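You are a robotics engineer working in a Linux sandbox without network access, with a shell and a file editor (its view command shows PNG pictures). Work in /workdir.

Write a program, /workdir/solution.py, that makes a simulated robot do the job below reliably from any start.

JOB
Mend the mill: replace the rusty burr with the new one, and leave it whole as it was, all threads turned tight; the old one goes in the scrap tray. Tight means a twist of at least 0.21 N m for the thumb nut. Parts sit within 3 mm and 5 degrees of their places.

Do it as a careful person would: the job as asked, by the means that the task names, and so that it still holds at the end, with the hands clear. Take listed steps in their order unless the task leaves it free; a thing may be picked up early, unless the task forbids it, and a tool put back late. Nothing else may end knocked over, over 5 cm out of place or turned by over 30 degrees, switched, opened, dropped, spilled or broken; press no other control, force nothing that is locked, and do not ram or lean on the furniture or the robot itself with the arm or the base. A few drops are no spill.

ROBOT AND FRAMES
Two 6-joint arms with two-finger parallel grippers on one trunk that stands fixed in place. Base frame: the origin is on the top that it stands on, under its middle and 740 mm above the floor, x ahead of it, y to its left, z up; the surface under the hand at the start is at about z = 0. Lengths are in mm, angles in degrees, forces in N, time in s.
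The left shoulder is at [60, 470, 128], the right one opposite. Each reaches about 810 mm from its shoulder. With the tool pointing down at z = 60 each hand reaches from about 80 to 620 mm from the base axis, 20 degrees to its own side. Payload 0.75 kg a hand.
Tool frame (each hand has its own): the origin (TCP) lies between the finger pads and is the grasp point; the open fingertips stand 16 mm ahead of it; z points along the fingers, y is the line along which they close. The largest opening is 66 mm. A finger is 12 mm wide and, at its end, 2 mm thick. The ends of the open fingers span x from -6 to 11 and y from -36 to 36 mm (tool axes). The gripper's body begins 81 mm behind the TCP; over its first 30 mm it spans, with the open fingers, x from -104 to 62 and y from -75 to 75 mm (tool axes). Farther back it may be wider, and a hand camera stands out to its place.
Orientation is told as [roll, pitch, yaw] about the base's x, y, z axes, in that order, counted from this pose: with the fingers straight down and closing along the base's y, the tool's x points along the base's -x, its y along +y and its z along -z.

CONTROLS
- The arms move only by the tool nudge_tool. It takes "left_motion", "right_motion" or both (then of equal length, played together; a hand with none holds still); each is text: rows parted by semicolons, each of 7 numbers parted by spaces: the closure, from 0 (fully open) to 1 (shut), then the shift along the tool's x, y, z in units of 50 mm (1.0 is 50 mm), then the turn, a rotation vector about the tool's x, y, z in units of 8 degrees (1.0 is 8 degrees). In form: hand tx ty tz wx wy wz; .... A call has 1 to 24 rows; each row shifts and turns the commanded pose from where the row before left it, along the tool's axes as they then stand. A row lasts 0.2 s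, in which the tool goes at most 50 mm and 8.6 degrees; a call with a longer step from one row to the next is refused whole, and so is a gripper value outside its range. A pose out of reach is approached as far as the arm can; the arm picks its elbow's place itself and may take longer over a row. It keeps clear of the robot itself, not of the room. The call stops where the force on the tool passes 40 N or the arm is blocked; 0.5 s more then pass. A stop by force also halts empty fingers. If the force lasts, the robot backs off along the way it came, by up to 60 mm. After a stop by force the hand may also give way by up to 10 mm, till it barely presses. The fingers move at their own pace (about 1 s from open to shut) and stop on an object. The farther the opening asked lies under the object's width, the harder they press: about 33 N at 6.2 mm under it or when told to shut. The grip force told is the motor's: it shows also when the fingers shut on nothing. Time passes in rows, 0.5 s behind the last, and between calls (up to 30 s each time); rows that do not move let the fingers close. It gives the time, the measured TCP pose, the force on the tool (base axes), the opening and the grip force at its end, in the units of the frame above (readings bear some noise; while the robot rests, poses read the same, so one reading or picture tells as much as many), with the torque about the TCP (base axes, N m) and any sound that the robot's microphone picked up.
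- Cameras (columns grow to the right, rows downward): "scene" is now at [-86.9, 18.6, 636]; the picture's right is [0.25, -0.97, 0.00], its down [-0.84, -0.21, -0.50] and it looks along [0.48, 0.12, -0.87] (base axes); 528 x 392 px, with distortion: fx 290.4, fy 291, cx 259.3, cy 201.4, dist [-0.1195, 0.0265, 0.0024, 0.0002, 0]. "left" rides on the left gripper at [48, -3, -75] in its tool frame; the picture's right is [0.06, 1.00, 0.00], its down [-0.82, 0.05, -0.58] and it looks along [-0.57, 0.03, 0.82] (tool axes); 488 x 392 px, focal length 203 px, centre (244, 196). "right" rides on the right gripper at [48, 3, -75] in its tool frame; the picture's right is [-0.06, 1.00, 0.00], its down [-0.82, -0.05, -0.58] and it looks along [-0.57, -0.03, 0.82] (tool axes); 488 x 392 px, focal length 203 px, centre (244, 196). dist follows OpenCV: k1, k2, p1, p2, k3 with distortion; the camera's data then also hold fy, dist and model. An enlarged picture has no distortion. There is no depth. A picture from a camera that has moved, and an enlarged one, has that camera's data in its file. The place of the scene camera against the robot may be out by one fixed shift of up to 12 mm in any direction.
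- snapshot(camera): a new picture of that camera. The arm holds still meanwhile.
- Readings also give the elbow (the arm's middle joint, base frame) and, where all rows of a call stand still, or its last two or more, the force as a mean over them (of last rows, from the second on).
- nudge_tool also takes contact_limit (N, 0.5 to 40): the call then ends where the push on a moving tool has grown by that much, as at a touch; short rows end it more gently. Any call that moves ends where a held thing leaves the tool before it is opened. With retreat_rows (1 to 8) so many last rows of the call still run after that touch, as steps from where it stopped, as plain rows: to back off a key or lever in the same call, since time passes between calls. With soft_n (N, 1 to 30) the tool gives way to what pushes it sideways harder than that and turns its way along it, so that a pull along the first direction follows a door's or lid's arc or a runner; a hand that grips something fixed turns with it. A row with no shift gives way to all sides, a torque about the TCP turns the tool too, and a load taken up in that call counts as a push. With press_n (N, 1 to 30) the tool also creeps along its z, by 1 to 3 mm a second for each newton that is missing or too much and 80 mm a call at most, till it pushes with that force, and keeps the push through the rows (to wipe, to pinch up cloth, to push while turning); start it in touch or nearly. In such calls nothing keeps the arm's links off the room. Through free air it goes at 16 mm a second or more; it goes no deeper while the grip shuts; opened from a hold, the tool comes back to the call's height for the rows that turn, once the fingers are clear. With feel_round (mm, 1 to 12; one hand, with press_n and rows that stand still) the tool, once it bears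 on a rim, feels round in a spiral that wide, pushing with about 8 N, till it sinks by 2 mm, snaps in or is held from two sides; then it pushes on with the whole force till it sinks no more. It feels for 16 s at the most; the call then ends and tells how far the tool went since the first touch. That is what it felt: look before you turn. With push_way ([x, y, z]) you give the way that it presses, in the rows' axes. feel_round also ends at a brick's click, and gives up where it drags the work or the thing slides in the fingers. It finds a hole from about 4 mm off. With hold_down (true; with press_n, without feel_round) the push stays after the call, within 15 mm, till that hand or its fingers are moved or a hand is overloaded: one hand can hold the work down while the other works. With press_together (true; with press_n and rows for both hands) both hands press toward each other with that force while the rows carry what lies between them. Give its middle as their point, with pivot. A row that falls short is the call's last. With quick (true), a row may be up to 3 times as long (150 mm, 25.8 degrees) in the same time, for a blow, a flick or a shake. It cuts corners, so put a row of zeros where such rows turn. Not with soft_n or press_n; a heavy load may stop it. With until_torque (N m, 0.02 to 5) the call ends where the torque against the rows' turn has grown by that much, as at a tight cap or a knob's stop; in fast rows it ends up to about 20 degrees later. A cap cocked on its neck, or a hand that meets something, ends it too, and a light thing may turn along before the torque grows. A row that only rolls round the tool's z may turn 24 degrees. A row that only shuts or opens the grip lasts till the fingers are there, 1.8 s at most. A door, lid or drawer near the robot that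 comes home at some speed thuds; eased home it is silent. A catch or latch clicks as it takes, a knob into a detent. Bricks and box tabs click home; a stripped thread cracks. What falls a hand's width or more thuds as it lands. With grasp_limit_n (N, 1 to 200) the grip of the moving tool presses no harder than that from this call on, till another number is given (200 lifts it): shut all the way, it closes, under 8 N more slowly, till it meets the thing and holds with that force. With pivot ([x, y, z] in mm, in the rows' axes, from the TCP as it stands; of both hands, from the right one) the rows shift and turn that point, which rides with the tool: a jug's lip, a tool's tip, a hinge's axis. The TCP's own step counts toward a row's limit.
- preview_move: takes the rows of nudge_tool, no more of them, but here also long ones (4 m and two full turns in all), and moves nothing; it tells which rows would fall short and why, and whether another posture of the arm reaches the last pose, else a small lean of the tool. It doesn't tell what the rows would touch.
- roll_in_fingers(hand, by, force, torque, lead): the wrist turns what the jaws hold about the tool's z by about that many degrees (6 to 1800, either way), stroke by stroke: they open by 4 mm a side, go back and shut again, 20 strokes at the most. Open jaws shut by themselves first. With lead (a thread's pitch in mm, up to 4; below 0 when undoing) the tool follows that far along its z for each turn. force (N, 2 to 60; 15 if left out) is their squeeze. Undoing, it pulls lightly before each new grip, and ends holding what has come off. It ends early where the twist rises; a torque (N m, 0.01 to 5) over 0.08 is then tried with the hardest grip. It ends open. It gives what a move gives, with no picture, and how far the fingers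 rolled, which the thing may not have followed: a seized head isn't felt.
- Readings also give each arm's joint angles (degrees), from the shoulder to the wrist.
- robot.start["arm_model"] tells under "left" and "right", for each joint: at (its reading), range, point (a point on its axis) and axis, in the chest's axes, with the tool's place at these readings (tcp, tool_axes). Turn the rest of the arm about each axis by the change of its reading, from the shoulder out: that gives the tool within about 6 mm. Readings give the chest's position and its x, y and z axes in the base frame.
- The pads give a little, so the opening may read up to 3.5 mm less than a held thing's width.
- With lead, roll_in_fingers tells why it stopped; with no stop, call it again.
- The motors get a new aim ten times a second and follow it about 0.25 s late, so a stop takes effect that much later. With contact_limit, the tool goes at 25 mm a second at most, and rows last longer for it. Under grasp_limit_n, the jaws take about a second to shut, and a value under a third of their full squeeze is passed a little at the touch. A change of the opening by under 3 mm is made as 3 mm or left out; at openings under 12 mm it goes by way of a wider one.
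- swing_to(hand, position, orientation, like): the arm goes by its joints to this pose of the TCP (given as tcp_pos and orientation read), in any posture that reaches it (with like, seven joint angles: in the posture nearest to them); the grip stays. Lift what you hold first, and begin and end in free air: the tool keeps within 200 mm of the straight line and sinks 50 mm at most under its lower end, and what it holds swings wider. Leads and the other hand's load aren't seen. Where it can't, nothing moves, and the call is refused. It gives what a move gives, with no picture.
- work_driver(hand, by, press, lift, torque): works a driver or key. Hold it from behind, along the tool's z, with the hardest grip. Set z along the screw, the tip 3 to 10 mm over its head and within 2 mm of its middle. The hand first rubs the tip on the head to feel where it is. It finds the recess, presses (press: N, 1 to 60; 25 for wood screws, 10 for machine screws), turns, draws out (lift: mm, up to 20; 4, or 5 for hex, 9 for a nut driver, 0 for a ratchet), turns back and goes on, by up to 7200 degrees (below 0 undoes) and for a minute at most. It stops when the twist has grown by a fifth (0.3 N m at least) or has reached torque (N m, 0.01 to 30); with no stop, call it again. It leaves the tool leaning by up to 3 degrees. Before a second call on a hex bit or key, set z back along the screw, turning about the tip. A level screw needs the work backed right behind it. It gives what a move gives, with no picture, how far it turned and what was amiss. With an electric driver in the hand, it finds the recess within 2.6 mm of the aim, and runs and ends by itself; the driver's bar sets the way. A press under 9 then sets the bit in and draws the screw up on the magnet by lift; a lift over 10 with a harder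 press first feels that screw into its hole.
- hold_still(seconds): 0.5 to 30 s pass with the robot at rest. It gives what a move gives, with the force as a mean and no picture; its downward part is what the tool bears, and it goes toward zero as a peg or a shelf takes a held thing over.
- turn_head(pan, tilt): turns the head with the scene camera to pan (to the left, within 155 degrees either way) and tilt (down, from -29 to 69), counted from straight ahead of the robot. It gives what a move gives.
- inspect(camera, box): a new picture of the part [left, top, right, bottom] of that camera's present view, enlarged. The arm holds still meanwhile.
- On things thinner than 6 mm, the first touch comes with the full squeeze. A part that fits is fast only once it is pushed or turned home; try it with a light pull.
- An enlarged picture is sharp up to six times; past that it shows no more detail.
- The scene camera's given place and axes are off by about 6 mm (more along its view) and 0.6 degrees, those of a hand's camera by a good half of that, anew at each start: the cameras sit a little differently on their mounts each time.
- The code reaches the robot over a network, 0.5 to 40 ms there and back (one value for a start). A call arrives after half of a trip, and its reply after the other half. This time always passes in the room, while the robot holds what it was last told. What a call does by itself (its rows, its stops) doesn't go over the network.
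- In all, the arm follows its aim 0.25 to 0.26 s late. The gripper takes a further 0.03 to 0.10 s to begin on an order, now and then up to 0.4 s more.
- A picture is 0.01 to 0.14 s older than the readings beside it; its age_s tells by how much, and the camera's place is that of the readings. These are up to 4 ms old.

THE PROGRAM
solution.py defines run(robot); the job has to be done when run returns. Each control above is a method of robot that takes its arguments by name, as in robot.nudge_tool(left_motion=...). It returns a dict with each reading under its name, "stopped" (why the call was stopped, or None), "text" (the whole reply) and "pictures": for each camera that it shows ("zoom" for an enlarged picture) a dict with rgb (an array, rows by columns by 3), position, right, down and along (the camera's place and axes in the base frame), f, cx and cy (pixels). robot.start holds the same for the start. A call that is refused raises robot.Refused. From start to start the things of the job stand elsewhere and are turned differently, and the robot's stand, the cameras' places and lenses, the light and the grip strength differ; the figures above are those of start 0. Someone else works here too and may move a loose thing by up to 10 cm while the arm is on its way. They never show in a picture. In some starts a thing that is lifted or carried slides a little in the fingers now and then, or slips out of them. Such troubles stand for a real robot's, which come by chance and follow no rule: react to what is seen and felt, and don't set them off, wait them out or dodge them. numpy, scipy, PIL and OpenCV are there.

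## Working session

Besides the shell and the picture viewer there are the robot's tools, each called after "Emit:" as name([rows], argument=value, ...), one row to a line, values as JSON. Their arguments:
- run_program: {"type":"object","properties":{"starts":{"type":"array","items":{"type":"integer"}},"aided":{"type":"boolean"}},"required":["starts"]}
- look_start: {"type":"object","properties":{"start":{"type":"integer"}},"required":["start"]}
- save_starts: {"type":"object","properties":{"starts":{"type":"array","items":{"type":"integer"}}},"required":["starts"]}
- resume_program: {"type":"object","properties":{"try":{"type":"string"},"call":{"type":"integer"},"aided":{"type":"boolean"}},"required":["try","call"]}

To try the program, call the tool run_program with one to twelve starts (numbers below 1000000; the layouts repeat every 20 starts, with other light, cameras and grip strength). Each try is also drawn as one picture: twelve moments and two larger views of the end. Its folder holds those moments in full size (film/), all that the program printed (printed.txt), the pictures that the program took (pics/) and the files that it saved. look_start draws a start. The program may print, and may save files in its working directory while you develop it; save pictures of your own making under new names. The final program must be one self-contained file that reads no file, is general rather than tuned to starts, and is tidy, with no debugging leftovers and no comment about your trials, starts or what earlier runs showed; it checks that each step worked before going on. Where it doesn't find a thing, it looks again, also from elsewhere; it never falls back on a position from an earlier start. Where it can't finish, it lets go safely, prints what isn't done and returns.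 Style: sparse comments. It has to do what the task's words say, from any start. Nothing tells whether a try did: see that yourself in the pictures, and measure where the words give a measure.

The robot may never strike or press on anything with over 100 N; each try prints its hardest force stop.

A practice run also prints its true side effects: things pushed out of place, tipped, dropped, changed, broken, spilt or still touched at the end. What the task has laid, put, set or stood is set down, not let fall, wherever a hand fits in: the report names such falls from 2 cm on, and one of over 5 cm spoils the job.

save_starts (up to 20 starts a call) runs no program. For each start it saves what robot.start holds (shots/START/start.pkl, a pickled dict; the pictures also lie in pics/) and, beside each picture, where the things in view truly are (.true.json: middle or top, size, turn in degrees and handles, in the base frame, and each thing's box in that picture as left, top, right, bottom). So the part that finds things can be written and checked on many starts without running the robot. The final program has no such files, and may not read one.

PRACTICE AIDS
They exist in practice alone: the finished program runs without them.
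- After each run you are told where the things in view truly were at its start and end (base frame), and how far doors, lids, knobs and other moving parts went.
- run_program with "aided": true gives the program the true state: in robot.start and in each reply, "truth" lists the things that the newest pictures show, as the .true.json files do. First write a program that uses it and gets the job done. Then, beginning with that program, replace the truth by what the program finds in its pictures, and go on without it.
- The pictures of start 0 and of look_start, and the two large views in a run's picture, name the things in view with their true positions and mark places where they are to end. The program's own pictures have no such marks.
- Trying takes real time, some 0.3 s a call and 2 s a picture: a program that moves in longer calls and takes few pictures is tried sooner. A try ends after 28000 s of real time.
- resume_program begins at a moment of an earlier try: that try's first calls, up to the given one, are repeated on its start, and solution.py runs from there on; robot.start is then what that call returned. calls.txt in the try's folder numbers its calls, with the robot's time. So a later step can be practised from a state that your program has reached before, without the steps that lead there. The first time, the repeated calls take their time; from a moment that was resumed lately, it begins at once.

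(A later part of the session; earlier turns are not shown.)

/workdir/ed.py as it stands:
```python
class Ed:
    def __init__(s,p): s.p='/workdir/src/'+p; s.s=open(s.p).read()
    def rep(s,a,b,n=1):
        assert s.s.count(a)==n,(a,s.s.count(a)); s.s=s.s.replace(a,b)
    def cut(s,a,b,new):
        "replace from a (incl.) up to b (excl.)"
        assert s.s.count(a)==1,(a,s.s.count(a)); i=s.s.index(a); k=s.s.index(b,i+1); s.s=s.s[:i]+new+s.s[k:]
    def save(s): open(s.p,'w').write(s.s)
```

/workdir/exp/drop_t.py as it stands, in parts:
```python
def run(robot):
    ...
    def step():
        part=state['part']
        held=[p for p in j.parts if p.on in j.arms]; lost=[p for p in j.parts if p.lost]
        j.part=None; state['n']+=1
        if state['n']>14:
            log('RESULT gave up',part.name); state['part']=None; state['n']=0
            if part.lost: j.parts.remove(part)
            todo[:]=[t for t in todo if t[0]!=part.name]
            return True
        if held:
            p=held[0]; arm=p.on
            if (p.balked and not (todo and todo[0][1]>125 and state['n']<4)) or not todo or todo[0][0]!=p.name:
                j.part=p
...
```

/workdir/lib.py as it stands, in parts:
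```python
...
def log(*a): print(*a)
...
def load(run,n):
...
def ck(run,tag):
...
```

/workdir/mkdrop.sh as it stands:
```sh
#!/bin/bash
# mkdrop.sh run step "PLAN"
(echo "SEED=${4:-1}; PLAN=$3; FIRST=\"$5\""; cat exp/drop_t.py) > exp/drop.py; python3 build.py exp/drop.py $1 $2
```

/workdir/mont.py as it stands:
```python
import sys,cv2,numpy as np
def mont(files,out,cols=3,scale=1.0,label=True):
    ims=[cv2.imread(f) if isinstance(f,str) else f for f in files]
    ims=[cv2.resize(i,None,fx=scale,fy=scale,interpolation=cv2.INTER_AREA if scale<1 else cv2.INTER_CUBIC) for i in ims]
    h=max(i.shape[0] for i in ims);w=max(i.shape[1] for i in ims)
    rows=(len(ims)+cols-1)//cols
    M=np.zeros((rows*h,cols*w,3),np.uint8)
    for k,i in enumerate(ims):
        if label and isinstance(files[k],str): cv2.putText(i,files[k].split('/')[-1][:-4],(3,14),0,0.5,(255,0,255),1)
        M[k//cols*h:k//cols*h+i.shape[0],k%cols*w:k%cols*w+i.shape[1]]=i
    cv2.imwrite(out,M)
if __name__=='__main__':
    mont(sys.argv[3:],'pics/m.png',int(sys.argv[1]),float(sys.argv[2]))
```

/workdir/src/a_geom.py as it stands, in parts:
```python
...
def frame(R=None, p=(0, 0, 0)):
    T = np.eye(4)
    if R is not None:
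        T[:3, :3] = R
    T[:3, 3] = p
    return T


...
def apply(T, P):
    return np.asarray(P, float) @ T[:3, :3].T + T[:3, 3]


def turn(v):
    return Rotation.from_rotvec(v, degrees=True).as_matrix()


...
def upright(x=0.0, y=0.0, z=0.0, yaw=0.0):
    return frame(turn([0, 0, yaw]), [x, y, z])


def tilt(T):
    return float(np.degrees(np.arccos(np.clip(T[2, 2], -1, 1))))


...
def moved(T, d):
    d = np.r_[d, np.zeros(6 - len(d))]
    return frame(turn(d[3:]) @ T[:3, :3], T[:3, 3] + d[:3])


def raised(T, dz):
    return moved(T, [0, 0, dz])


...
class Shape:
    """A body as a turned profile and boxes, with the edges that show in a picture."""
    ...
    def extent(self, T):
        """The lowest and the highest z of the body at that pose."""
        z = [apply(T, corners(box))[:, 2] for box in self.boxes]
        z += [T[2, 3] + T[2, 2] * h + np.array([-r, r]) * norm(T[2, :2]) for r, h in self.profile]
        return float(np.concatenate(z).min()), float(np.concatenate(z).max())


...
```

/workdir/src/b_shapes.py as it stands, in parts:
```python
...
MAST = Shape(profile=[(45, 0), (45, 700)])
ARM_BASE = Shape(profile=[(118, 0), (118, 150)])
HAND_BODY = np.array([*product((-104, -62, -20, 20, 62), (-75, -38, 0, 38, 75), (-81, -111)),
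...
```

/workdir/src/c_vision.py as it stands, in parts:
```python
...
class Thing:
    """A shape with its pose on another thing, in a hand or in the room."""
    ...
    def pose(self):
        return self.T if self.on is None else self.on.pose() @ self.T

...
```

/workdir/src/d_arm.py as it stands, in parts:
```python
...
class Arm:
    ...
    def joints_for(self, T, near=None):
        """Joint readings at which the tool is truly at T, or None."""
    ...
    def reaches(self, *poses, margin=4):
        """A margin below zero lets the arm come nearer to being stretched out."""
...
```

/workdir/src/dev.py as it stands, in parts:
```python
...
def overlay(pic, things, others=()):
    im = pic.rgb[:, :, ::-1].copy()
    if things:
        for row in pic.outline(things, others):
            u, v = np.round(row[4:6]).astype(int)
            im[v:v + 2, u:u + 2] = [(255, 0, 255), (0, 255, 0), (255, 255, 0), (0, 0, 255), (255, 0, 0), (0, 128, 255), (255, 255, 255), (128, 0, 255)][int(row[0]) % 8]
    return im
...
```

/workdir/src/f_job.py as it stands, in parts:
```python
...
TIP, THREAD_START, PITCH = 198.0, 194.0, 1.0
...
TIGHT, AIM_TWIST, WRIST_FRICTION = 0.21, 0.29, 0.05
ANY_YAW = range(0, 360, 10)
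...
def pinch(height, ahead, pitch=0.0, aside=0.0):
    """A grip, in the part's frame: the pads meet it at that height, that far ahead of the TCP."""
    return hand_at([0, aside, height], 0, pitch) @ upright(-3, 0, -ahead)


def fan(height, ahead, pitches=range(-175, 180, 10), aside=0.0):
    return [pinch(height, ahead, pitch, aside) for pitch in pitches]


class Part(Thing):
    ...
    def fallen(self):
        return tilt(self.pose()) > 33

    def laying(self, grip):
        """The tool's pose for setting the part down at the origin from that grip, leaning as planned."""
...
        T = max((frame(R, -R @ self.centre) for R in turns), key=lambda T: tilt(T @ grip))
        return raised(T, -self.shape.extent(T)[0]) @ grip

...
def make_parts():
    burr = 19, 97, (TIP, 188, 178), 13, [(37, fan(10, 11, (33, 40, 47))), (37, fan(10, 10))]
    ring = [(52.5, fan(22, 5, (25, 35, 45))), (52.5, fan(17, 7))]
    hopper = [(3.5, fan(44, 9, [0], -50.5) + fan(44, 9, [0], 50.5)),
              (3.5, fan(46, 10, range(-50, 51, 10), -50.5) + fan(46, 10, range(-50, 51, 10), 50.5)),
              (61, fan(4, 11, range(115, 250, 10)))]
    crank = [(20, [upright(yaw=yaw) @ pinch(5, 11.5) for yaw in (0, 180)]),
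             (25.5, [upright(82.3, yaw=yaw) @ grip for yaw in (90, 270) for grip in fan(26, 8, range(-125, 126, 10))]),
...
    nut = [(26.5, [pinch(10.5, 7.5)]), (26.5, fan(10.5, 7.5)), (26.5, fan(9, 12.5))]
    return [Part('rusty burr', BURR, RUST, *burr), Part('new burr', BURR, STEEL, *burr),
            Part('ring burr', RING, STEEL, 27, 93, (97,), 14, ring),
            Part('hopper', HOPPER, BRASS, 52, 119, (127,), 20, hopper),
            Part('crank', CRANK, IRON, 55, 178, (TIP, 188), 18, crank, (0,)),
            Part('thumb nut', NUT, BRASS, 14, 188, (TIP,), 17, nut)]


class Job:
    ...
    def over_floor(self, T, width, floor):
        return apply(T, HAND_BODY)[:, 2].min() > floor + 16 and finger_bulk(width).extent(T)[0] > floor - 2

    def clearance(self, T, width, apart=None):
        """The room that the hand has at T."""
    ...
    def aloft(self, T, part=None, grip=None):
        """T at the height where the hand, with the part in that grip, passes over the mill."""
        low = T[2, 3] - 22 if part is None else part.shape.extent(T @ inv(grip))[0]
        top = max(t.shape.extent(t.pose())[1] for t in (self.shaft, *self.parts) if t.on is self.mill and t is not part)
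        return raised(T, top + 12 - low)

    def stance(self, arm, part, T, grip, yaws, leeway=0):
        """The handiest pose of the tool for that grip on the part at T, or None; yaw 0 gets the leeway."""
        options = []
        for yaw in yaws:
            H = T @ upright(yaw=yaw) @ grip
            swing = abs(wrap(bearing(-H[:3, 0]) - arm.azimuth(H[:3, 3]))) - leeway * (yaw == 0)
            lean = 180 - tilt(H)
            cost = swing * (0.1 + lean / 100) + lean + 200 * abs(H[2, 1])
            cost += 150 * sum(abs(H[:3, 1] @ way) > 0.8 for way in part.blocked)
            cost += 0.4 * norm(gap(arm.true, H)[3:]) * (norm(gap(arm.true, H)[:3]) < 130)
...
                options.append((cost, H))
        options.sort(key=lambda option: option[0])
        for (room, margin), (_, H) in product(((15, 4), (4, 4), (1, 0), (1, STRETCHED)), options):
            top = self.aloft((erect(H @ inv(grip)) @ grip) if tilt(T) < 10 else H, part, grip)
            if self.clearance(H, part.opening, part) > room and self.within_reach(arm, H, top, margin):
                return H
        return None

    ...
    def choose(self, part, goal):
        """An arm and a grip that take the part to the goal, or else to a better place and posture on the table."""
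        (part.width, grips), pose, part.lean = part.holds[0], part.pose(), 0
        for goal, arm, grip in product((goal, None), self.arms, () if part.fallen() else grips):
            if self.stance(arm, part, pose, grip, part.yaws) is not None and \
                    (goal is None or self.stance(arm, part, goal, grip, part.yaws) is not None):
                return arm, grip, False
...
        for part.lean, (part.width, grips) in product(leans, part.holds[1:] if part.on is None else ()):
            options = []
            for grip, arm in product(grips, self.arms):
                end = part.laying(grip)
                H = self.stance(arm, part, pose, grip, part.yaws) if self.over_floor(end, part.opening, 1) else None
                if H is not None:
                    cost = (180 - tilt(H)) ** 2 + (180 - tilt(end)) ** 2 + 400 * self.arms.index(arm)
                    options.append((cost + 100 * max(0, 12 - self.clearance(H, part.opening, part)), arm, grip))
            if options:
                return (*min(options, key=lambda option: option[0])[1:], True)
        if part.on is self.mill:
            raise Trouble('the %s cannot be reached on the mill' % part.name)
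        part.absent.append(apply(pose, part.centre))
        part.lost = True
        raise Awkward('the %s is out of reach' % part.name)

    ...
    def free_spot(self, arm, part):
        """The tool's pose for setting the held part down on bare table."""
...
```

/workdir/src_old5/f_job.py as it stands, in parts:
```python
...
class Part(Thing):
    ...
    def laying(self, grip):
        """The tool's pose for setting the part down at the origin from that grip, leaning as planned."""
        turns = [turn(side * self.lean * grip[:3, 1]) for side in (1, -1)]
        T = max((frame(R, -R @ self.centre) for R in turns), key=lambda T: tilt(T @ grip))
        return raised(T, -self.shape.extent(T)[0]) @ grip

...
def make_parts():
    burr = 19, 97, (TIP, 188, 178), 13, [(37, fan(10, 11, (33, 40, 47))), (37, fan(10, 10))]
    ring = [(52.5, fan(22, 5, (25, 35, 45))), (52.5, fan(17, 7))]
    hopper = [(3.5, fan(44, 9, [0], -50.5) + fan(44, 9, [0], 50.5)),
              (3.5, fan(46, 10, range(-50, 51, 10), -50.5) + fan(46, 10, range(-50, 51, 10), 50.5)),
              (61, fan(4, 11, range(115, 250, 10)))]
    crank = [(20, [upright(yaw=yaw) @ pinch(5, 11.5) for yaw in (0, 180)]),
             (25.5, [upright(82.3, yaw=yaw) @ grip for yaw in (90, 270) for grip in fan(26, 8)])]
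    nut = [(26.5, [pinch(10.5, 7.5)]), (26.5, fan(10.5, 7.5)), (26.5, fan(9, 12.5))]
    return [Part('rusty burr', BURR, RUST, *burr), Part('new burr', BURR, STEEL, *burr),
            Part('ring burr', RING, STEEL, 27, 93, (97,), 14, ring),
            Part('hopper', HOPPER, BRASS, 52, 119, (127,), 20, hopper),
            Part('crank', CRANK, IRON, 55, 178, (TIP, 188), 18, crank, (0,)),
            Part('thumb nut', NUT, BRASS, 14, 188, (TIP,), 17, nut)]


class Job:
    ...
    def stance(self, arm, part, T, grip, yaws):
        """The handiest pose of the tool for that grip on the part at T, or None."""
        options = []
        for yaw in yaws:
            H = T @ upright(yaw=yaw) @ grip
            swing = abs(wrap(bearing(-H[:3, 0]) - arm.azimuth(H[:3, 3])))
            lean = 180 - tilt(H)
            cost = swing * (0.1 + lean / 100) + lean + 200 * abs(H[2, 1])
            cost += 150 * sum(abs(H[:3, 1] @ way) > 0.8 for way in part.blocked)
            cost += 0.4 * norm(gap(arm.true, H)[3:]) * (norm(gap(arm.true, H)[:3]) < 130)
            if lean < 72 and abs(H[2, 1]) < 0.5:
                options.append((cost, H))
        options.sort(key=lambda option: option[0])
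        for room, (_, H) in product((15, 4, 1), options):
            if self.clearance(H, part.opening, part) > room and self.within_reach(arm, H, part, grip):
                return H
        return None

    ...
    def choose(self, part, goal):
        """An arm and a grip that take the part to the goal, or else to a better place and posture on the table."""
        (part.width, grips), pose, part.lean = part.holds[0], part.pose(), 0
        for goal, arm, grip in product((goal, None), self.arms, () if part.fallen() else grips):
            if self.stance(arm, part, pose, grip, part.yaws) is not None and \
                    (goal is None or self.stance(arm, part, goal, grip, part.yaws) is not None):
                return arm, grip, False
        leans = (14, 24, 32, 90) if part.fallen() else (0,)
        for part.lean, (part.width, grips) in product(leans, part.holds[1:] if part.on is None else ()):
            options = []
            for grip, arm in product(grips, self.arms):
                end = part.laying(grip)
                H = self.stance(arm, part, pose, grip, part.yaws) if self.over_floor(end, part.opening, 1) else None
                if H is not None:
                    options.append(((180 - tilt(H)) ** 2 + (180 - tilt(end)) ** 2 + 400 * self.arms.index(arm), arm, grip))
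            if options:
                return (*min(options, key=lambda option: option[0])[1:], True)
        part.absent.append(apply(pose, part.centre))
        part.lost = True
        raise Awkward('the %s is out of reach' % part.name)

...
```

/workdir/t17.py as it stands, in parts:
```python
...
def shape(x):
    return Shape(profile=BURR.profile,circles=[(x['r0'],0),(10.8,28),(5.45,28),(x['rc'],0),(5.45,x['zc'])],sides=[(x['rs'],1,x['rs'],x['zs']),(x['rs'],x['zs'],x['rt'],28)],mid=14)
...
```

```bash
cd /workdir && cat > D.sh <<'EOF'
#!/bin/bash
grep "DROPPED\|RESULT\|TROUBLE\|recognise\|touch\|down \|TRUTH $2" $1/log.txt | sed 's/\s\+/ /g; s/\[ /[/g; s/ mill \[.*//; s/ \[(.*//; s/NOTE //; s/\.[0-9][0-9]*\([] ]\)/\1/3g' | sed "s/$2 //" | cut -c1-90 | uniq -f1 | tr '\n' ';' | sed 's/;\[[0-9]*\] DROPPED/\nDROPPED/g'
EOF
chmod +x D.sh; ./D.sh $(ls -d runs/* | tail -1) crank
```

```text
[122] DROPPED 59.61 200;[128] 17 recognise 0.71 [436.64 -482 13. ] 70.81;[128] TRUTH [397.0, -467.0, 14.0] 136.00 72;[138] TRUTH [396.0, -467.0, 14.0] 136.00 72;[153] down [93.85 -214.61 -0] 13.25;[155] TRUTH [132.0, -234.0, 18.0] -21.00 0;[164] RESULT ok 5
DROPPED 39.82 220;[175] 22 recognise 0.49 [296.93 -251 3] 5.06;[176] 23 recognise 0.47 [296.25 -247 1] 0.95;[177] 24 recognise 0.55 [107.87 9 11 ] 72.23;[178] 25 recognise 0.68 [68.15 -348 14] 170.38;[178] TRUTH [101.0, -319.0, 8.0] 44.00 163;[178] TROUBLE Awkward the is out of reach crank;[178] TRUTH [101.0, -319.0, 8.0] 44.00 163;[182] 27 recognise 0.55 [68.36 -349 12] 164.48;[183] 28 recognise 0.56 [68. -348.17 14] 168.88;[184] 29 recognise 0.53 [68.49 -349 12] 165.20;[185] 30 recognise 0.53 [107.81 9 11] 73.97;[185] TRUTH [101.0, -319.0, 8.0] 44.00 163;[185] TROUBLE Awkward the is out of reach crank;[185] TRUTH [101.0, -319.0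, 8.0] 44.00 163;[189] 32 recognise 0.42 [68.09 -348 14] 168.70;[190] 33 recognise 0.44 [68.35 -349 12] 165.54;[191] 34 recognise 0.42 [68.37 -349 12] 164.87;[192] 35 recognise 0.55 [107.92 9 11] 72.80;[192] TRUTH [101.0, -319.0, 8.0] 44.00 163;[192] TROUBLE Awkward the is out of reach crank;[192] TRUTH [101.0, -319.0, 8.0] 44.00 163;[196] 37 recognise 0.41 [107.07 9 12] 75.23;[197] 38 recognise 0.52 [155.28 -103 13] 71.12;[198] 39 recognise 0.44 [295.91 -248 1] 1.04;[199] 40 recognise -0.03 [-41.86 43 13] 79.92;[202] 41 recognise 0.26 [137.21 -70 13] 73.48;[203] 42 recognise 0.53 [152.08 -105 14] 74.33;[204] 43 recognise 0.07 [113.46 31 13 ] 81.32;[207] 44 recognise 0.37 [7.19 44 14] 78.86;[208] 45 recognise 0.30 [312.66 -71 11] 72.90;[209] 46 recognise 0.02 [197.61 51 10] 63.76;[212] 47 recognise 0.02 [113.96 24 12] 73.22;[213] 48 recognise 0.19 [138.57 28 15] 75.75;[214] 49 recognise 0.36 [35.2 -20 12] 70.65;[217] 50 recognise 0.36 [224.22 -112 14] 159.34;[218] 51 recognise 0.00 [133.01 10 15] 164.18;[219] 52 recognise 0.35 [-67.24 6 12] 78.15;[222] 53 recognise 0.07 [186.75 47 4] 5.66;[223] 54 recognise 0.53 [303.02 -261 3] 9.75;[224] 55 recognise -0.02 [171.28 35 3] 7.32;[227] 56 recognise -0.03 [293.4 -53 14] 161.09;[228] 57 recognise 0.05 [207.7 120 2] 6.47;[229] 58 recognise 0.03 [164.61 -78 6] 8.07;[232] 59 recognise 0.05 [264.91 9 2] 4.51;[233] 60 recognise 0.36 [169.01 -92 105] 156.77;[234] 61 recognise 0.03 [222.48 -92 12] 68.41;[237] 62 recognise -0.03 [151.35 419 -1] 5.31;[238] 63 recognise 0.30 [347.28 132 5] 7.88;[239] 64 recognise 0.14 [89.72 312 15] 66.25;[242] 65 recognise 0.43 [219.79 -99 15] 68.42;[243] 66 recognise 0.27 [181.37 -114 12] 67.37;[244] 67 recognise 0.06 [175.5 -105 16] 157.93;[247] 68 recognise 0.00 [210.97 119 15] 163.62;[248] 69 recognise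 0.15 [248.79 -93 12. ] 80.18;[249] 70 recognise 0.22 [254.64 -92 13] 80.15;[252] 71 recognise 0.18 [476.6 649 12] 70.06;[253] 72 recognise -0.04 [94.86 356 2 ] 8.48;[254] 73 recognise 0.19 [147.78 611 10] 75.77;[257] 74 recognise 0.28 [138.44 31 3] 1.88;[258] 75 recognise 0.11 [125.69 41 0] 2.60;[259] 76 recognise 0.31 [253.49 -91. 14] 66.87;[280] 83 recognise 0.02 [236.31 76 14] 74.41;[281] 84 recognise 0.36 [238.92 123 13] 75.73;[282] 85 recognise 0.13 [46.83 -144 3] 4.31;[285] 86 recognise 0.24 [102.67 -82 90] 4.21;[286] 87 recognise 0.34 [358.13 -140 14] 158.37;[287] 88 recognise 0.38 [295.06 -47 13] 165.87;[290] 89 recognise 0.06 [118.78 12 13] 70.22;[291] 90 recognise 0.43 [203.85 67 12] 62.96;[292] 91 recognise 0.33 [163.35 52 14] 68.00;[295] 92 recognise 0.20 [47.54 -301 16] 166.12;[296] 93 recognise 0.21 [47.58 -302 16] 166.61;[297] 94 recognise 0.50 [300.4 -253 13] 80.13;[300] 95 recognise 0.40 [231.26 78 10] 64.94;[301] 96 recognise 0.36 [89.52 -172 103] 159.84;[302] 97 recognise 0.25 [48.87 -156 106] 76.05;[305] 98 recognise 0.62 [126.86 42 14 ] 49.93;[306] 99 recognise 0.52 [126.67 43 13] 50.42;[307] 100 recognise 0.36 [246.88 207 12] 76.19;[307] TRUTH [101.0, -319.0, 8.0] 44.00 163;[307] TROUBLE Awkward the is out of reach crank;[307] TRUTH [101.0, -319.0, 8.0] 44.00 163;[312] 102 recognise 0.44 [243.64 202 12] 64.45;[313] 103 recognise 0.44 [337.2 123 12] 70.88;[314] 104 recognise 0.37 [100.2 29 11] 75.08;[315] 105 recognise 0.42 [110.4 5 11] 73.59;[318] 106 recognise 0.25 [238.43 191 12] 63.80;[319] 107 recognise 0.39 [237.32 199 14] 63.30;[320] 108 recognise 0.23 [135.83 -68 14 ] 75.24;[323] 109 recognise 0.42 [249.6 123 14] 72.54;[324] 110 recognise 0.37 [7.27 44 15] 77.14;[325] 111 recognise -0.01 [122.78 13 14] 156.28;[328] 112 recognise 0.41 [152.24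 34 15] 72.67;[329] 113 recognise 0.15 [117.16 18 15] 72.33;[330] 114 recognise 0.24 [244.85 185 2] 4.28;[333] 115 recognise 0.08 [230.87 71 14] 77.23;[334] 116 recognise 0.05 [230.12 71 14] 76.24;[335] 117 recognise 0.34 [224.39 -112 14] 162.78;[338] 118 recognise 0.42 [109.18 8 11] 74.62;[339] 119 recognise 0.47 [244.9 119 13] 70.18;[340] 120 recognise 0.24 [141.6 -67 13] 75.50;[343] 121 recognise 0.12 [174.97 155 -4] 2.78;[344] 122 recognise 0.30 [161.37 -90 108. ] 167.36;[345] 123 recognise -0.03 [293.04 -55 14] 163.60;[348] 124 recognise 0.16 [279.84 138 4] 6.53;[349] 125 recognise 0.19 [153.09 -20 92] 0.48;[350] 126 recognise 0.23 [208.65 106 2] 4.62;[353] 127 recognise -0.30 [252.09 75 13] 72.00;[354] 128 recognise -0.03 [151.68 418 -0] 2.67;[355] 129 recognise 0.37 [332.71 138 -2] 11.86;[358] 130 recognise 0.28 [252.62 -77 18] 162.89;[359] 131 recognise 0.30 [225.6 -137 105] 70.07;[360] 132 recognise 0.28 [196.65 -108 16] 68.56;[363] 133 recognise 0.12 [133.47 -16 102] 77.78;[364] 134 recognise 0.00 [221.48 109 15] 160.39;[365] 135 recognise 0.19 [159.92 -103 94. ] 6.23;[368] 136 recognise 0.19 [495.98 638 15] 163.92;[369] 137 recognise -0.04 [88.39 354 1] 11.23;[370] 138 recognise 0.19 [151.88 611 12] 73.93;[373] 139 recognise 0.31 [138.29 32 4] 10.11;[374] 140 recognise -0.15 [126.74 10 4] 12.58;[375] 141 recognise 0.25 [239.83 -88 15] 163.60;[379] 142 recognise 0.33 [239.25 122 13] 76.32;[380] 143 recognise 0.04 [236.89 76 13] 75.15;[381] 144 recognise 0.00 [162.08 -124 13] 72.12;[384] 145 recognise 0.37 [294.84 -47 16 ] 164.85;[385] 146 recognise 0.37 [348.46 -132 13] 62.14;[386] 147 recognise 0.37 [294.32 -46 16 ] 164.66;[389] 148 recognise 0.48 [235.55 84 15] 69.86;[390] 149 recognise 0.35 [162.25 51 14] 68.67;[391] 150 recognise 0.26 [28.79 -35 2] 3.36;[394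] 151 recognise 0.21 [48.7 -294 13] 65.87;[395] 152 recognise 0.20 [47.97 -299 15] 164.13;[396] 153 recognise 0.21 [345.66 -607 3] 1.97;[399] 154 recognise 0.59 [230.67 79 12] 63.99;[400] 155 recognise 0.27 [217.57 74 14 ] 64.08;[401] 156 recognise 0.40 [85.09 -169 103] 157.49;[401] TRUTH [101.0, -319.0, 8.0] 44.00 163;[401] TROUBLE Awkward the is out of reach crank;[401] TRUTH [101.0, -319.0, 8.0] 44.00 163;[407] 158 recognise 0.40 [244.33 114 13] 68.86;[408] 159 recognise 0.40 [341.17 123 15. ] 84.38;[409] 160 recognise 0.43 [109.04 9 11] 73.22;[410] 161 recognise 0.43 [244.72 116 12] 71.44;[413] 162 recognise 0.39 [248.7 206 4] 10.02;[414] 163 recognise 0.24 [238.14 192 13] 62.61;[415] 164 recognise 0.25 [136.69 -69 14] 74.54;[418] 165 recognise -0.07 [123.31 27 14] 83.15;[419] 166 recognise -0.09 [124.68 16 3] 6.91;[420] 167 recognise 0.38 [7.25 45 14] 76.74;[423] 168 recognise 0.27 [110.08 16 14] 76.29;[424] 169 recognise 0.23 [189.45 48 16] 78.84;[425] 170 recognise 0.10 [150. 33.67 15] 75.90;[428] 171 recognise -0.00 [136.95 12 15] 165.60;[429] 172 recognise -0.01 [126.9 12 3 ] 5.23;[430] 173 recognise 0.38 [223.58 -112 14] 161.80;[433] 174 recognise 0.49 [243.78 201 12] 64.12;[434] 175 recognise 0.43 [244.35 115 13] 70.77;[435] 176 recognise 0.35 [100.27 29 12] 74.31;[438] 177 recognise 0.03 [190.94 155 11] 71.74;[439] 178 recognise 0.11 [281.13 89 103] 72.23;[440] 179 recognise 0.07 [295.48 -52 2] 3.77;[443] 180 recognise 0.15 [282.46 136 4] 5.67;[444] 181 recognise 0.13 [240.17 -88 106] 161.81;[445] 182 recognise 0.18 [271.95 73 106] 160.74;[448] 183 recognise 0.33 [236.53 137 109] 167.87;[449] 184 recognise -0.03 [154.36 418 0] 5.20;[450] 185 recognise 0.31 [343.77 133 6] 5.14;[453] 186 recognise 0.28 [275.22 -167 15] 72.90;[454] 187 recognise 0.38 [165.82 -151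 102] 162.25;[455] 188 recognise 0.32 [185.12 -114 15] 68.61;[458] 189 recognise 0.19 [141.22 -1 92] 3.94;[459] 190 recognise 0.18 [140.01 -66 102 ] 74.34;[460] 191 recognise -0.06 [145.54 -3 15] 160.52;[463] 192 recognise 0.18 [500.52 639 15] 163.62;[464] 193 recognise -0.02 [91.62 352 3] 9.22;[465] 194 recognise 0.21 [150.81 609 12] 76.38;[468] 195 recognise 0.14 [149.53 -65 104] 81.64;[469] 196 recognise 0.31 [138.97 32 2] 6.21;[470] 197 recognise 0.40 [264.81 -158 0] 2.51;[474] 198 recognise -0.13 [159.34 51 13] 77.70;[475] 199 recognise -0.08 [241.98 69 14] 164.66;[476] 200 recognise 0.00 [162.41 -127 13 ] 72.07;[479] 201 recognise 0.30 [294.7 -47 16] 164.40;[480] 202 recognise 0.35 [294.75 -47 15] 161.99;[481] 203 recognise 0.36 [352.04 -139 16] 166.07;[484] 204 recognise 0.43 [236.21 83 15] 64.62;[485] 205 recognise 0.31 [260.33 29 16] 84.23;[486] 206 recognise 0.05 [199.98 66 14] 63.74;[489] 207 recognise 0.17 [47.07 -299 16 ] 165.77;[490] 208 recognise 0.56 [299.76 -252 15] 77.28;[491] 209 recognise 0.17 [47.31 -298 14] 164.14;[491] TRUTH [101.0, -319.0, 8.0] 44.00 163;[498] 211 recognise 0.37 [274.35 -201 10] 49.43;[498] TROUBLE Awkward the is not where it was crank;[498] TRUTH [101.0, -319.0, 8.0] 44.00 163;[505] 213 recognise 0.36 [269.05 -197 13] 67.03;[506] 214 recognise 0.39 [303.35 -260 3] 8.31;[507] 215 recognise 0.43 [109.2 8 12] 73.51;[508] 216 recognise 0.44 [68.7 -347 15] 167.00;[511] 217 recognise 0.45 [264.48 -199 12] 66.73;[512] 218 recognise 0.44 [264.65 -202 14] 66.54;[513] 219 recognise 0.25 [135.66 -67 14] 74.38;[516] 220 recognise 0.31 [294.29 -257 13] 66.97;[517] 221 recognise 0.27 [229.31 -103 14 ] 77.40;[518] 222 recognise 0.44 [74.6 -349 12] 164.04;[521] 223 recognise 0.03 [110.82 26 13] 76.89;[522] 224 recognise 0.37 [108.53 -2 13] 69.47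;[523] 225 recognise 0.08 [134.36 26 14] 74.57;[526] 226 recognise 0.36 [360.52 -144 12 ] 66.39;[527] 227 recognise 0.44 [223.4 -112 14] 158.65;[528] 228 recognise 0.35 [358.23 -145 12] 64.96;[531] 229 recognise 0.35 [266.88 -189 12] 65.99;[532] 230 recognise 0.36 [300.99 -258 1] 4.21;[533] 231 recognise 0.43 [69.31 -348 13] 165.43;[536] 232 recognise 0.09 [294.94 -49 14 ] 65.33;[537] 233 recognise -0.03 [293.04 -53 15] 160.58;[538] 234 recognise -0.03 [292.45 -54 14] 161.64;[541] 235 recognise 0.08 [182.7 -86 15] 159.91;[542] 236 recognise 0.04 [222.65 -92 12] 66.32;[543] 237 recognise 0.07 [464.5 -23 16] 73.15;[546] 238 recognise 0.41 [259.79 203 3] 5.53;[547] 239 recognise 0.12 [204.58 216 15] 163.23;[548] 240 recognise 0.14 [348.07 210 12] 70.92;[551] 241 recognise 0.18 [287.12 -164 12] 78.14;[552] 242 recognise 0.19 [216.44 -99 11] 68.30;[553] 243 recognise 0.31 [376.38 -137 12] 67.87;[556] 244 recognise 0.12 [177.72 -116 10] 74.04;[557] 245 recognise 0.05 [179.77 -115 11] 75.15;[558] 246 recognise 0.34 [181.63 -124 12] 80.47;[561] 247 recognise 0.17 [489.99 638 16] 164.10;[562] 248 recognise 0.21 [290.31 650 13] 76.82;[563] 249 recognise -0.01 [97.2 357 2] 8.64;[566] 250 recognise 0.14 [283.98 -217 12] 72.76;[567] 251 recognise 0.34 [268.75 -200 12 ] 67.29;[568] 252 recognise 0.33 [335.54 -280 12] 76.37;[572] 253 recognise 0.10 [270.11 -163 14] 169.02;[573] 254 recognise 0.12 [377.83 -185 15] 74.03;[574] 255 recognise 0.16 [44.74 -144 4] 5.26;[577] 256 recognise 0.30 [282.8 -174 2] 6.04;[578] 257 recognise 0.36 [350.48 -140 16] 166.82;[579] 258 recognise 0.17 [399.55 -254 2] 3.03;[582] 259 recognise 0.15 [267.18 -161 14] 67.74;[583] 260 recognise 0.06 [457.91 -125 11] 60.88;[584] 261 recognise 0.08 [325.13 -122 13] 71.72;[587] 262 recognise 0.43 [356.85 -144 1] 6.94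;[588] 263 recognise -0.02 [71.29 -327 3] 14.66;[589] 264 recognise 0.43 [366.22 -139 4] 0.50;[592] 265 recognise 0.23 [220.13 -101 101] 69.82;[593] 266 recognise 0.06 [290.78 -54 105] 159.21;[594] 267 recognise 0.39 [68.68 -177 102 ] 162.96;[597] 268 recognise 0.05 [223.84 -46 93. ] 0.00;[598] 269 recognise 0.14 [137.78 105 103] 68.49;[599] 270 recognise 0.01 [509.34 -139 2] 8.34;[602] 271 recognise 0.37 [299.52 -253 12] 74.32;[603] 272 recognise 0.39 [300.05 -253 11] 76.95;[604] 273 recognise 0.41 [299.21 -252 12] 73.30;[604] TROUBLE Trouble the was not found None;[604] TRUTH [101.0, -319.0, 8.0] 44.00 163;[610] 275 recognise 0.34 [268.26 -195 13] 67.62;[611] 276 recognise 0.38 [302.27 -258 3] 7.49;[612] 277 recognise 0.44 [244.39 202 12] 63.69;[613] 278 recognise 0.44 [69.33 -348 13] 164.74;[616] 279 recognise 0.52 [264.61 -199 12] 66.47;[617] 280 recognise 0.47 [264.58 -200 13] 66.74;[618] 281 recognise 0.06 [242.54 -94 13] 72.87;[621] 282 recognise 0.23 [351.33 -141 12] 74.31;[622] 283 recognise 0.27 [229.88 -103 13] 76.97;[623] 284 recognise 0.34 [273.43 -196 13] 64.98;[626] 285 recognise 0.42 [154.62 35 15] 75.79;[627] 286 recognise 0.24 [117.21 19 15] 75.73;[628] 287 recognise 0.28 [115.37 4 3 ] 8.93;[631] 288 recognise 0.31 [301.84 -263 12] 61.80;[632] 289 recognise 0.44 [355.96 -145 10] 69.66;[633] 290 recognise 0.35 [356.9 -153 2] 1.36;[636] 291 recognise 0.37 [267.77 -193 13] 66.98;[637] 292 recognise 0.36 [290.38 -257 12] 69.80;[638] 293 recognise 0.35 [298.59 -250 2] 3.38;[641] 294 recognise 0.00 [297.61 61 13] 72.99;[642] 295 recognise -0.04 [291.49 -54 16 ] 166.23;[643] 296 recognise 0.02 [185.08 -100 13] 73.78;[646] 297 recognise 0.05 [253.77 9 3 ] 1.31;[647] 298 recognise -0.00 [222.78 -104 13] 76.12;[648] 299 recognise 0.08 [463.31 -23 18] 73.33;[651]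 300 recognise 0.56 [246.91 214 15 ] 76.87;[652] 301 recognise 0.11 [256.71 203 2] 2.58;[653] 302 recognise 0.16 [260.24 134 15] 169.34;[653] TRUTH [101.0, -319.0, 8.0] 44.00 163;[653] RESULT gave up crank;
```

```bash
cd /workdir && cat > e1.py <<'EOF'
from ed import Ed
e=Ed('f_job.py')
e.rep("""        turns = [turn(side * self.lean * grip[:3, 1]) for side in (1, -1)]
""","""        axis = grip[:3, 1] if self.yaws is ANY_YAW else np.array([1.0, 0, 0])
        turns = [turn(side * self.lean * axis) for side in (1, -1)]
""")
e.rep("""for yaw in (90, 270) for grip in fan(26, 8)])]""","""for yaw in (90, 270) for grip in fan(26, 8, range(-125, 126, 10))]),
             (12, [upright(56, yaw=yaw) @ pinch(2.5, 11.5, 180) for yaw in (0, 180)])]""")
e.rep("leans = (14, 24, 32, 90) if part.fallen() else (0,)","leans = (14, 24, 32, 90, TOPPLING) if part.fallen() else (0,)")
e.rep("if lean < 72 and abs(H[2, 1]) < 0.5:","if lean < 72 and abs(H[2, 1]) < (0.7 if part.lean == TOPPLING else 0.5):")
e.rep("STROKE, STRETCHED = 320, -10","STROKE, STRETCHED, TOPPLING = 320, -10, 138")
e.save()
EOF
python3 e1.py
cat > D.sh <<'EOF'
#!/bin/bash
grep "DROPPED\|RESULT\|TROUBLE\|touch\|down \|TRUTH $2" $1/log.txt | sed 's/\s\+/ /g; s/\[ /[/g; s/ mill \[.*//; s/ \[(.*//; s/NOTE //; s/\.0\b//g; s/\.00//g' | sed "s/$2 //" | cut -c1-70 | uniq -f1 | tr '\n' ';' | sed 's/;\[[0-9]*\] DROPPED/\nDROPPED/g' | cut -c1-${3:-520}
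EOF
grep -n "CHECKPOINT" runs/047_start24/log.txt | sed -n 6,12p | cut -c1-50
python3 - <<'EOF'
from lib import *
j=ck('runs/047_start24','step178'); c=j.crank; print(c.lost,tilt(c.T),c.T[:3,3])
arm,grip,b=j.choose(c,None); print(arm.hand,c.lean,c.width,b)
H=j.stance(arm,c,c.pose(),grip,c.yaws); print(H[:3,3],180-tilt(H),j.clearance(H,c.opening,c))
c.on,c.T=arm,inv(grip); H=j.free_spot(arm,c); print(H[:3,3],180-tilt(H),H[2,1])
EOF
```

```text
80:[164] CHECKPOINT step164 real 120
92:[170] CHECKPOINT step170 real 138
102:[178] CHECKPOINT step178 real 157
111:[178] CHECKPOINT step178 real 157
119:[185] CHECKPOINT step185 real 175
128:[185] CHECKPOINT step185 real 175
136:[192] CHECKPOINT step192 real 195
True 170.37560423708976 [  68.15 -348.04   14.58]Traceback (most recent call last):
  File "<stdin>", line 3, in <module>
  File "src", line 1311, in choose
lib.Awkward: the crank is out of reach
```

```bash
cd /workdir && cat > e1.py <<'EOF'
from ed import Ed
e=Ed('f_job.py')
e.rep("""(12, [upright(56, yaw=yaw) @ pinch(2.5, 11.5, 180) for yaw in (0, 180)])]""","""(12, [upright(56, yaw=yaw) @ grip for yaw in (0, 180) for grip in fan(2.5, 11.5, range(150, 211, 15))])]""")
e.save()
EOF
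python3 e1.py; cat > t24.py <<'EOF'
from lib import *
j=ck('runs/047_start24','step178'); c=j.crank; T0=c.T; rng=np.random.default_rng(1)
R=turn([0,-16,0])@turn([180,0,0])
for k in range(9):
    xy=[101,-319] if k==0 else rng.uniform([100,-480],[430,-130])
    T=frame(turn([0,0,44 if k==0 else rng.uniform(0,360)])@R); T=moved(T,np.r_[xy,0]-apply(T,c.centre)); c.T=raised(T,-c.shape.extent(T)[0]); c.on=None; c.lost=False
    try:
        arm,grip,b=j.choose(c,None)
        H=j.stance(arm,c,c.pose(),grip,c.yaws); s='%s %s lean %d pick %.0f room %.0f'%(np.round(xy),arm.hand,c.lean,180-tilt(H),j.clearance(H,c.opening,c))
        c.on,c.T=arm,inv(grip); H=j.free_spot(arm,c); print(s,H[:3,3].round(),'%.0f %.2f'%(180-tilt(H),H[2,1]))
    except Trouble as t: print(np.round(xy),t)
EOF
python3 t24.py
```

```text
[ 101 -319] the crank is out of reach
[ 269. -147.] right lean 138 pick 16 room 3 [ 137. -243.   38.] 42 0.67
[ 413. -371.] the crank is out of reach
[ 373. -337.] right lean 138 pick 1 room 27 [ 123. -237.   37.] 44 0.67
[ 109. -216.] right lean 138 pick 1 room 36 [ 123. -237.   37.] 44 0.67
[ 209. -204.] right lean 138 pick 1 room 29 [ 107. -247.   38.] 44 0.67
[ 250. -433.] right lean 138 pick 31 room 16 [ 168. -205.   37.] 44 0.67
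[ 167. -388.] the crank is out of reach
[ 193. -310.] the crank is out of reach
```

```bash
cd /workdir && cat >> t24.py <<'EOF'
    if k in (2,8):
        c.on=None; c.lean=138; c.width=12; arm=[a for a in j.arms if a.hand=='right'][0]
        for g in c.holds[2][1]:
            H=c.T@g; q=arm.joints_for(H)
            print('   ',j.over_floor(c.laying(g),30,1),'%.0f'%j.clearance(H,30,c),arm.reaches(H,margin=-10),arm.reaches(j.aloft(H,c,g),margin=-10),None if q is None else q.round())
EOF
python3 t24.py | grep -A10 "413\|193"; python3 -c "
from lib import *
j=ck('runs/047_start24','step178'); print(j.arms[0].chain.range.T)"
```

```text
[ 413. -371.] the crank is out of reach
    False 0 True False [ 5. 37. 86. 20. 98. 27.]
    True -31 True True [ 8. 27. 95. 15. 84. 29.]
    True -33 True True [ 12.  19. 105.   8.  70.  35.]
    True -28 True True [ 17.  11. 114.  -1.  56.  44.]
    False -20 True True [ 24.   6. 123. -18.  43.  62.]
    False 6 True True [  25.    6.  124.  -18.   43. -117.]
    True -1 True True [  18.   11.  115.   -1.   55. -135.]
    True -28 True True [  12.   18.  106.    8.   69. -145.]
    True -32 True True [   8.   26.   96.   15.   84. -150.]
    False -31 True False [   5.   36.   87.   20.   98. -153.]
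--
[ 193. -310.] the crank is out of reach
    False 0 True True [ 93.  -6. 156. -60.  57. -34.]
    True -18 True True [ 79. -15. 154. -47.  48. -61.]
    True -18 True True [ 64. -18. 150. -24.  44. -94.]
    True -17 True True [  50.  -14.  145.   -3.   49. -123.]
    False -9 True True [  39.   -7.  139.    9.   59. -141.]
    False 17 True True [ 38.  -6. 138.   9.  59.  38.]
    True 1 True True [ 48. -13. 144.  -3.  49.  56.]
    True -12 True True [ 62. -18. 150. -24.  44.  84.]
    True -18 True True [ 78. -16. 154. -46.  47. 117.]
    False -18 True True [ 92.  -7. 156. -61.  57. 144.]
[[-175. -104.    2. -175. -105. -175.]
 [ 175.   70.  178.  175.  126.  175.]]
```

```bash
cd /workdir && python3 - <<'EOF'
from lib import *
ims=[]
for n in (25,92,157):
    try: r=load('runs/047_start24',n)
    except Exception as e: print(e); continue
    pic=r['P'][0]
    ts=[Thing('b',Shape(circles=[(118,0),(118,20)]),upright(60,-470)),Thing('b',Shape(circles=[(80,50),(80,128)]),upright(60,-470))]
    for t in ts: t.shape.mid=0
    ims.append(cv2.resize(overlay(pic,ts),(488,392)))
r=load('runs/046_start24',51); ims.append(overlay(r['P'][0],ts))
cv2.imwrite('pics/m.png',np.vstack([np.hstack(ims[:2]),np.hstack(ims[2:4])]))
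EOF
```

```text
(no output)
```

View /workdir/pics/m.png

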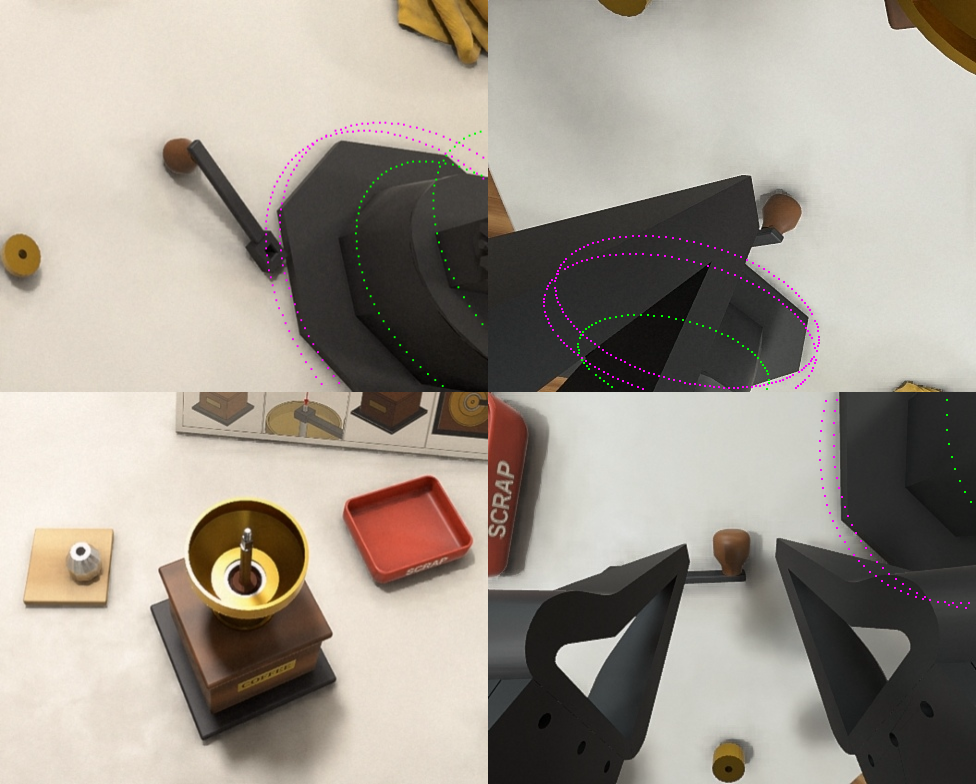

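```bash
cd /workdir && cat > e1.py <<'EOF'
from ed import Ed
e=Ed('b_shapes.py')
e.rep("ARM_BASE = Shape(profile=[(118, 0), (118, 150)])","""ARM_BASE = Shape(profile=[(90, 0), (90, 170)],
                 boxes=[((-x, -y, 0), (x, y, 22)) for x, y in ((112, 50), (85, 85), (50, 112))])""")
e.save()
EOF
python3 e1.py; sed -i '/if k in (2,8)/,$d' t24.py; python3 t24.py;  ./mkdrop.sh runs/039_start24 step115 "[('crank',120,110),('crank',110,200),('crank',40,220),('crank',50,150),('crank',70,200),('crank',30,220)]" 5 ""; sed -i "s/state\['n'\]>14/state['n']>12/" exp/drop_t.py
```

```text
[ 101 -319] the crank is out of reach
[ 269. -147.] right lean 138 pick 16 room 3 [ 137. -243.   38.] 42 0.67
[ 413. -371.] the crank is out of reach
[ 373. -337.] right lean 138 pick 1 room 27 [ 138. -246.   37.] 44 0.67
[ 109. -216.] right lean 138 pick 1 room 36 [ 138. -246.   37.] 44 0.67
[ 209. -204.] right lean 138 pick 1 room 29 [ 107. -247.   38.] 44 0.67
[ 250. -433.] right lean 138 pick 16 room 20 [ 137. -243.   38.] 42 0.67
[ 167. -388.] the crank is out of reach
[ 193. -310.] right lean 138 pick 1 room 29 [ 138. -246.   37.] 44 0.67
['[115] CHECKPOINT step115 real 239\n']
```

Emit:
resume_program(try="039_start24", call=115, aided=true)

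```text
start 24: the program ran to its end; ended at 1047 s after 462 calls; force stops 0; side effects: none; picture: runs/048_start24/film.png
truly, at the start (base frame, mm): coffee mill middle [208.0, -21.0, 99.0], turned -67.0 degrees; new burr middle [292.0, 152.0, 23.0], turned 14.0 degrees; ring burr middle [208.0, -21.0, 110.0], turned -67.0 degrees; bean hopper middle [208.0, -21.0, 145.0], turned -67.0 degrees; mill crank middle [224.0, -59.0, 196.0], turned -67.0 degrees; thumb nut middle [208.0, -21.0, 196.0], turned -67.0 degrees; rusty burr middle [208.0, -21.0, 111.0], turned -67.0 degrees; mill scrap top [340.0, -211.0, 4.0], turned -71.0 degrees; scrap tray middle [340.0, -211.0, 12.0], turned -71.0 degrees; coffee mill leaflet middle [556.0, -159.0, 133.0], turned -96.0 degrees; spare part board middle [295.0, 170.0, 5.0], turned -90.0 degrees
truly, at the end (base frame, mm): coffee mill middle [207.0, -21.0, 99.0], turned -67.0 degrees; new burr middle [292.0, 152.0, 23.0], turned 14.0 degrees; ring burr middle [208.0, -21.0, 110.0], turned -67.0 degrees; bean hopper middle [208.0, -21.0, 145.0], turned -67.0 degrees; mill crank middle [126.0, -98.0, 14.0], turned 101.0 degrees; thumb nut middle [39.0, -158.0, 8.0], turned 174.0 degrees; rusty burr middle [207.0, -21.0, 111.0], turned -67.0 degrees; mill scrap top [340.0, -211.0, 4.0], turned -71.0 degrees; small yellow t-shirt middle [348.0, -608.0, 28.0], its own corners (two of the hem, then the upper outer ends) [[269.0, -615.0, 2.0], [344.0, -611.0, 1.0], [398.0, -709.0, 1.0], [297.0, -536.0, 1.0]], the middle of its top edge [433.0, -634.0, 5.0], 20% lying open; scrap tray middle [340.0, -211.0, 12.0], turned -71.0 degrees; spare part board middle [295.0, 170.0, 5.0], turned -90.0 degrees
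the crank is out of reach
the crank is out of reach
the crank was not found
the crank was not found
the crank is out of reach
the crank was not found
Not done: the new burr is not in its place; the ring burr is not in its place; the hopper is not in its place; the crank is not in its place; the thumb nut is not in its place; the thumb nut is not tight; the rusty burr is not seen in the scrap tray
```

```bash
cd /workdir && ./D.sh $(ls -d runs/* | tail -1) crank
```

```text
[121] DROPPED 69.39 110;[127] TRUTH [264, -516, 17] -50 74;[137] TRUTH [264, -516, 16] -50 74;[148] down [80.88 -193.78 5.3 ] 13.79;[150] TRUTH [102, -232, 18] -59 0;[160] RESULT ok 5
DROPPED 69.56 200;[178] TRUTH [126, -98, 14] 101 72;[178] TROUBLE Awkward the is out of reach crank;[178] TRUTH [126, -98, 14] 101 72;[190] TROUBLE Awkward the is out of reach crank;[190] TRUTH [126, -98, 14] 101 72;[310] TROUBLE Trouble the was not found None;[310] TRUTH [126, -98, 14] 101 72;[415] TROUBLE Trouble the was not found None;[415] TRUTH [126, -98, 14] 101 72;[469] TROUBLE Awkward the is out of reach crank;[469] TRUTH [126, -98, 14] 101 72;[573] TROUBLE Trouble the was not found None;[573] TRUTH [126, -
```

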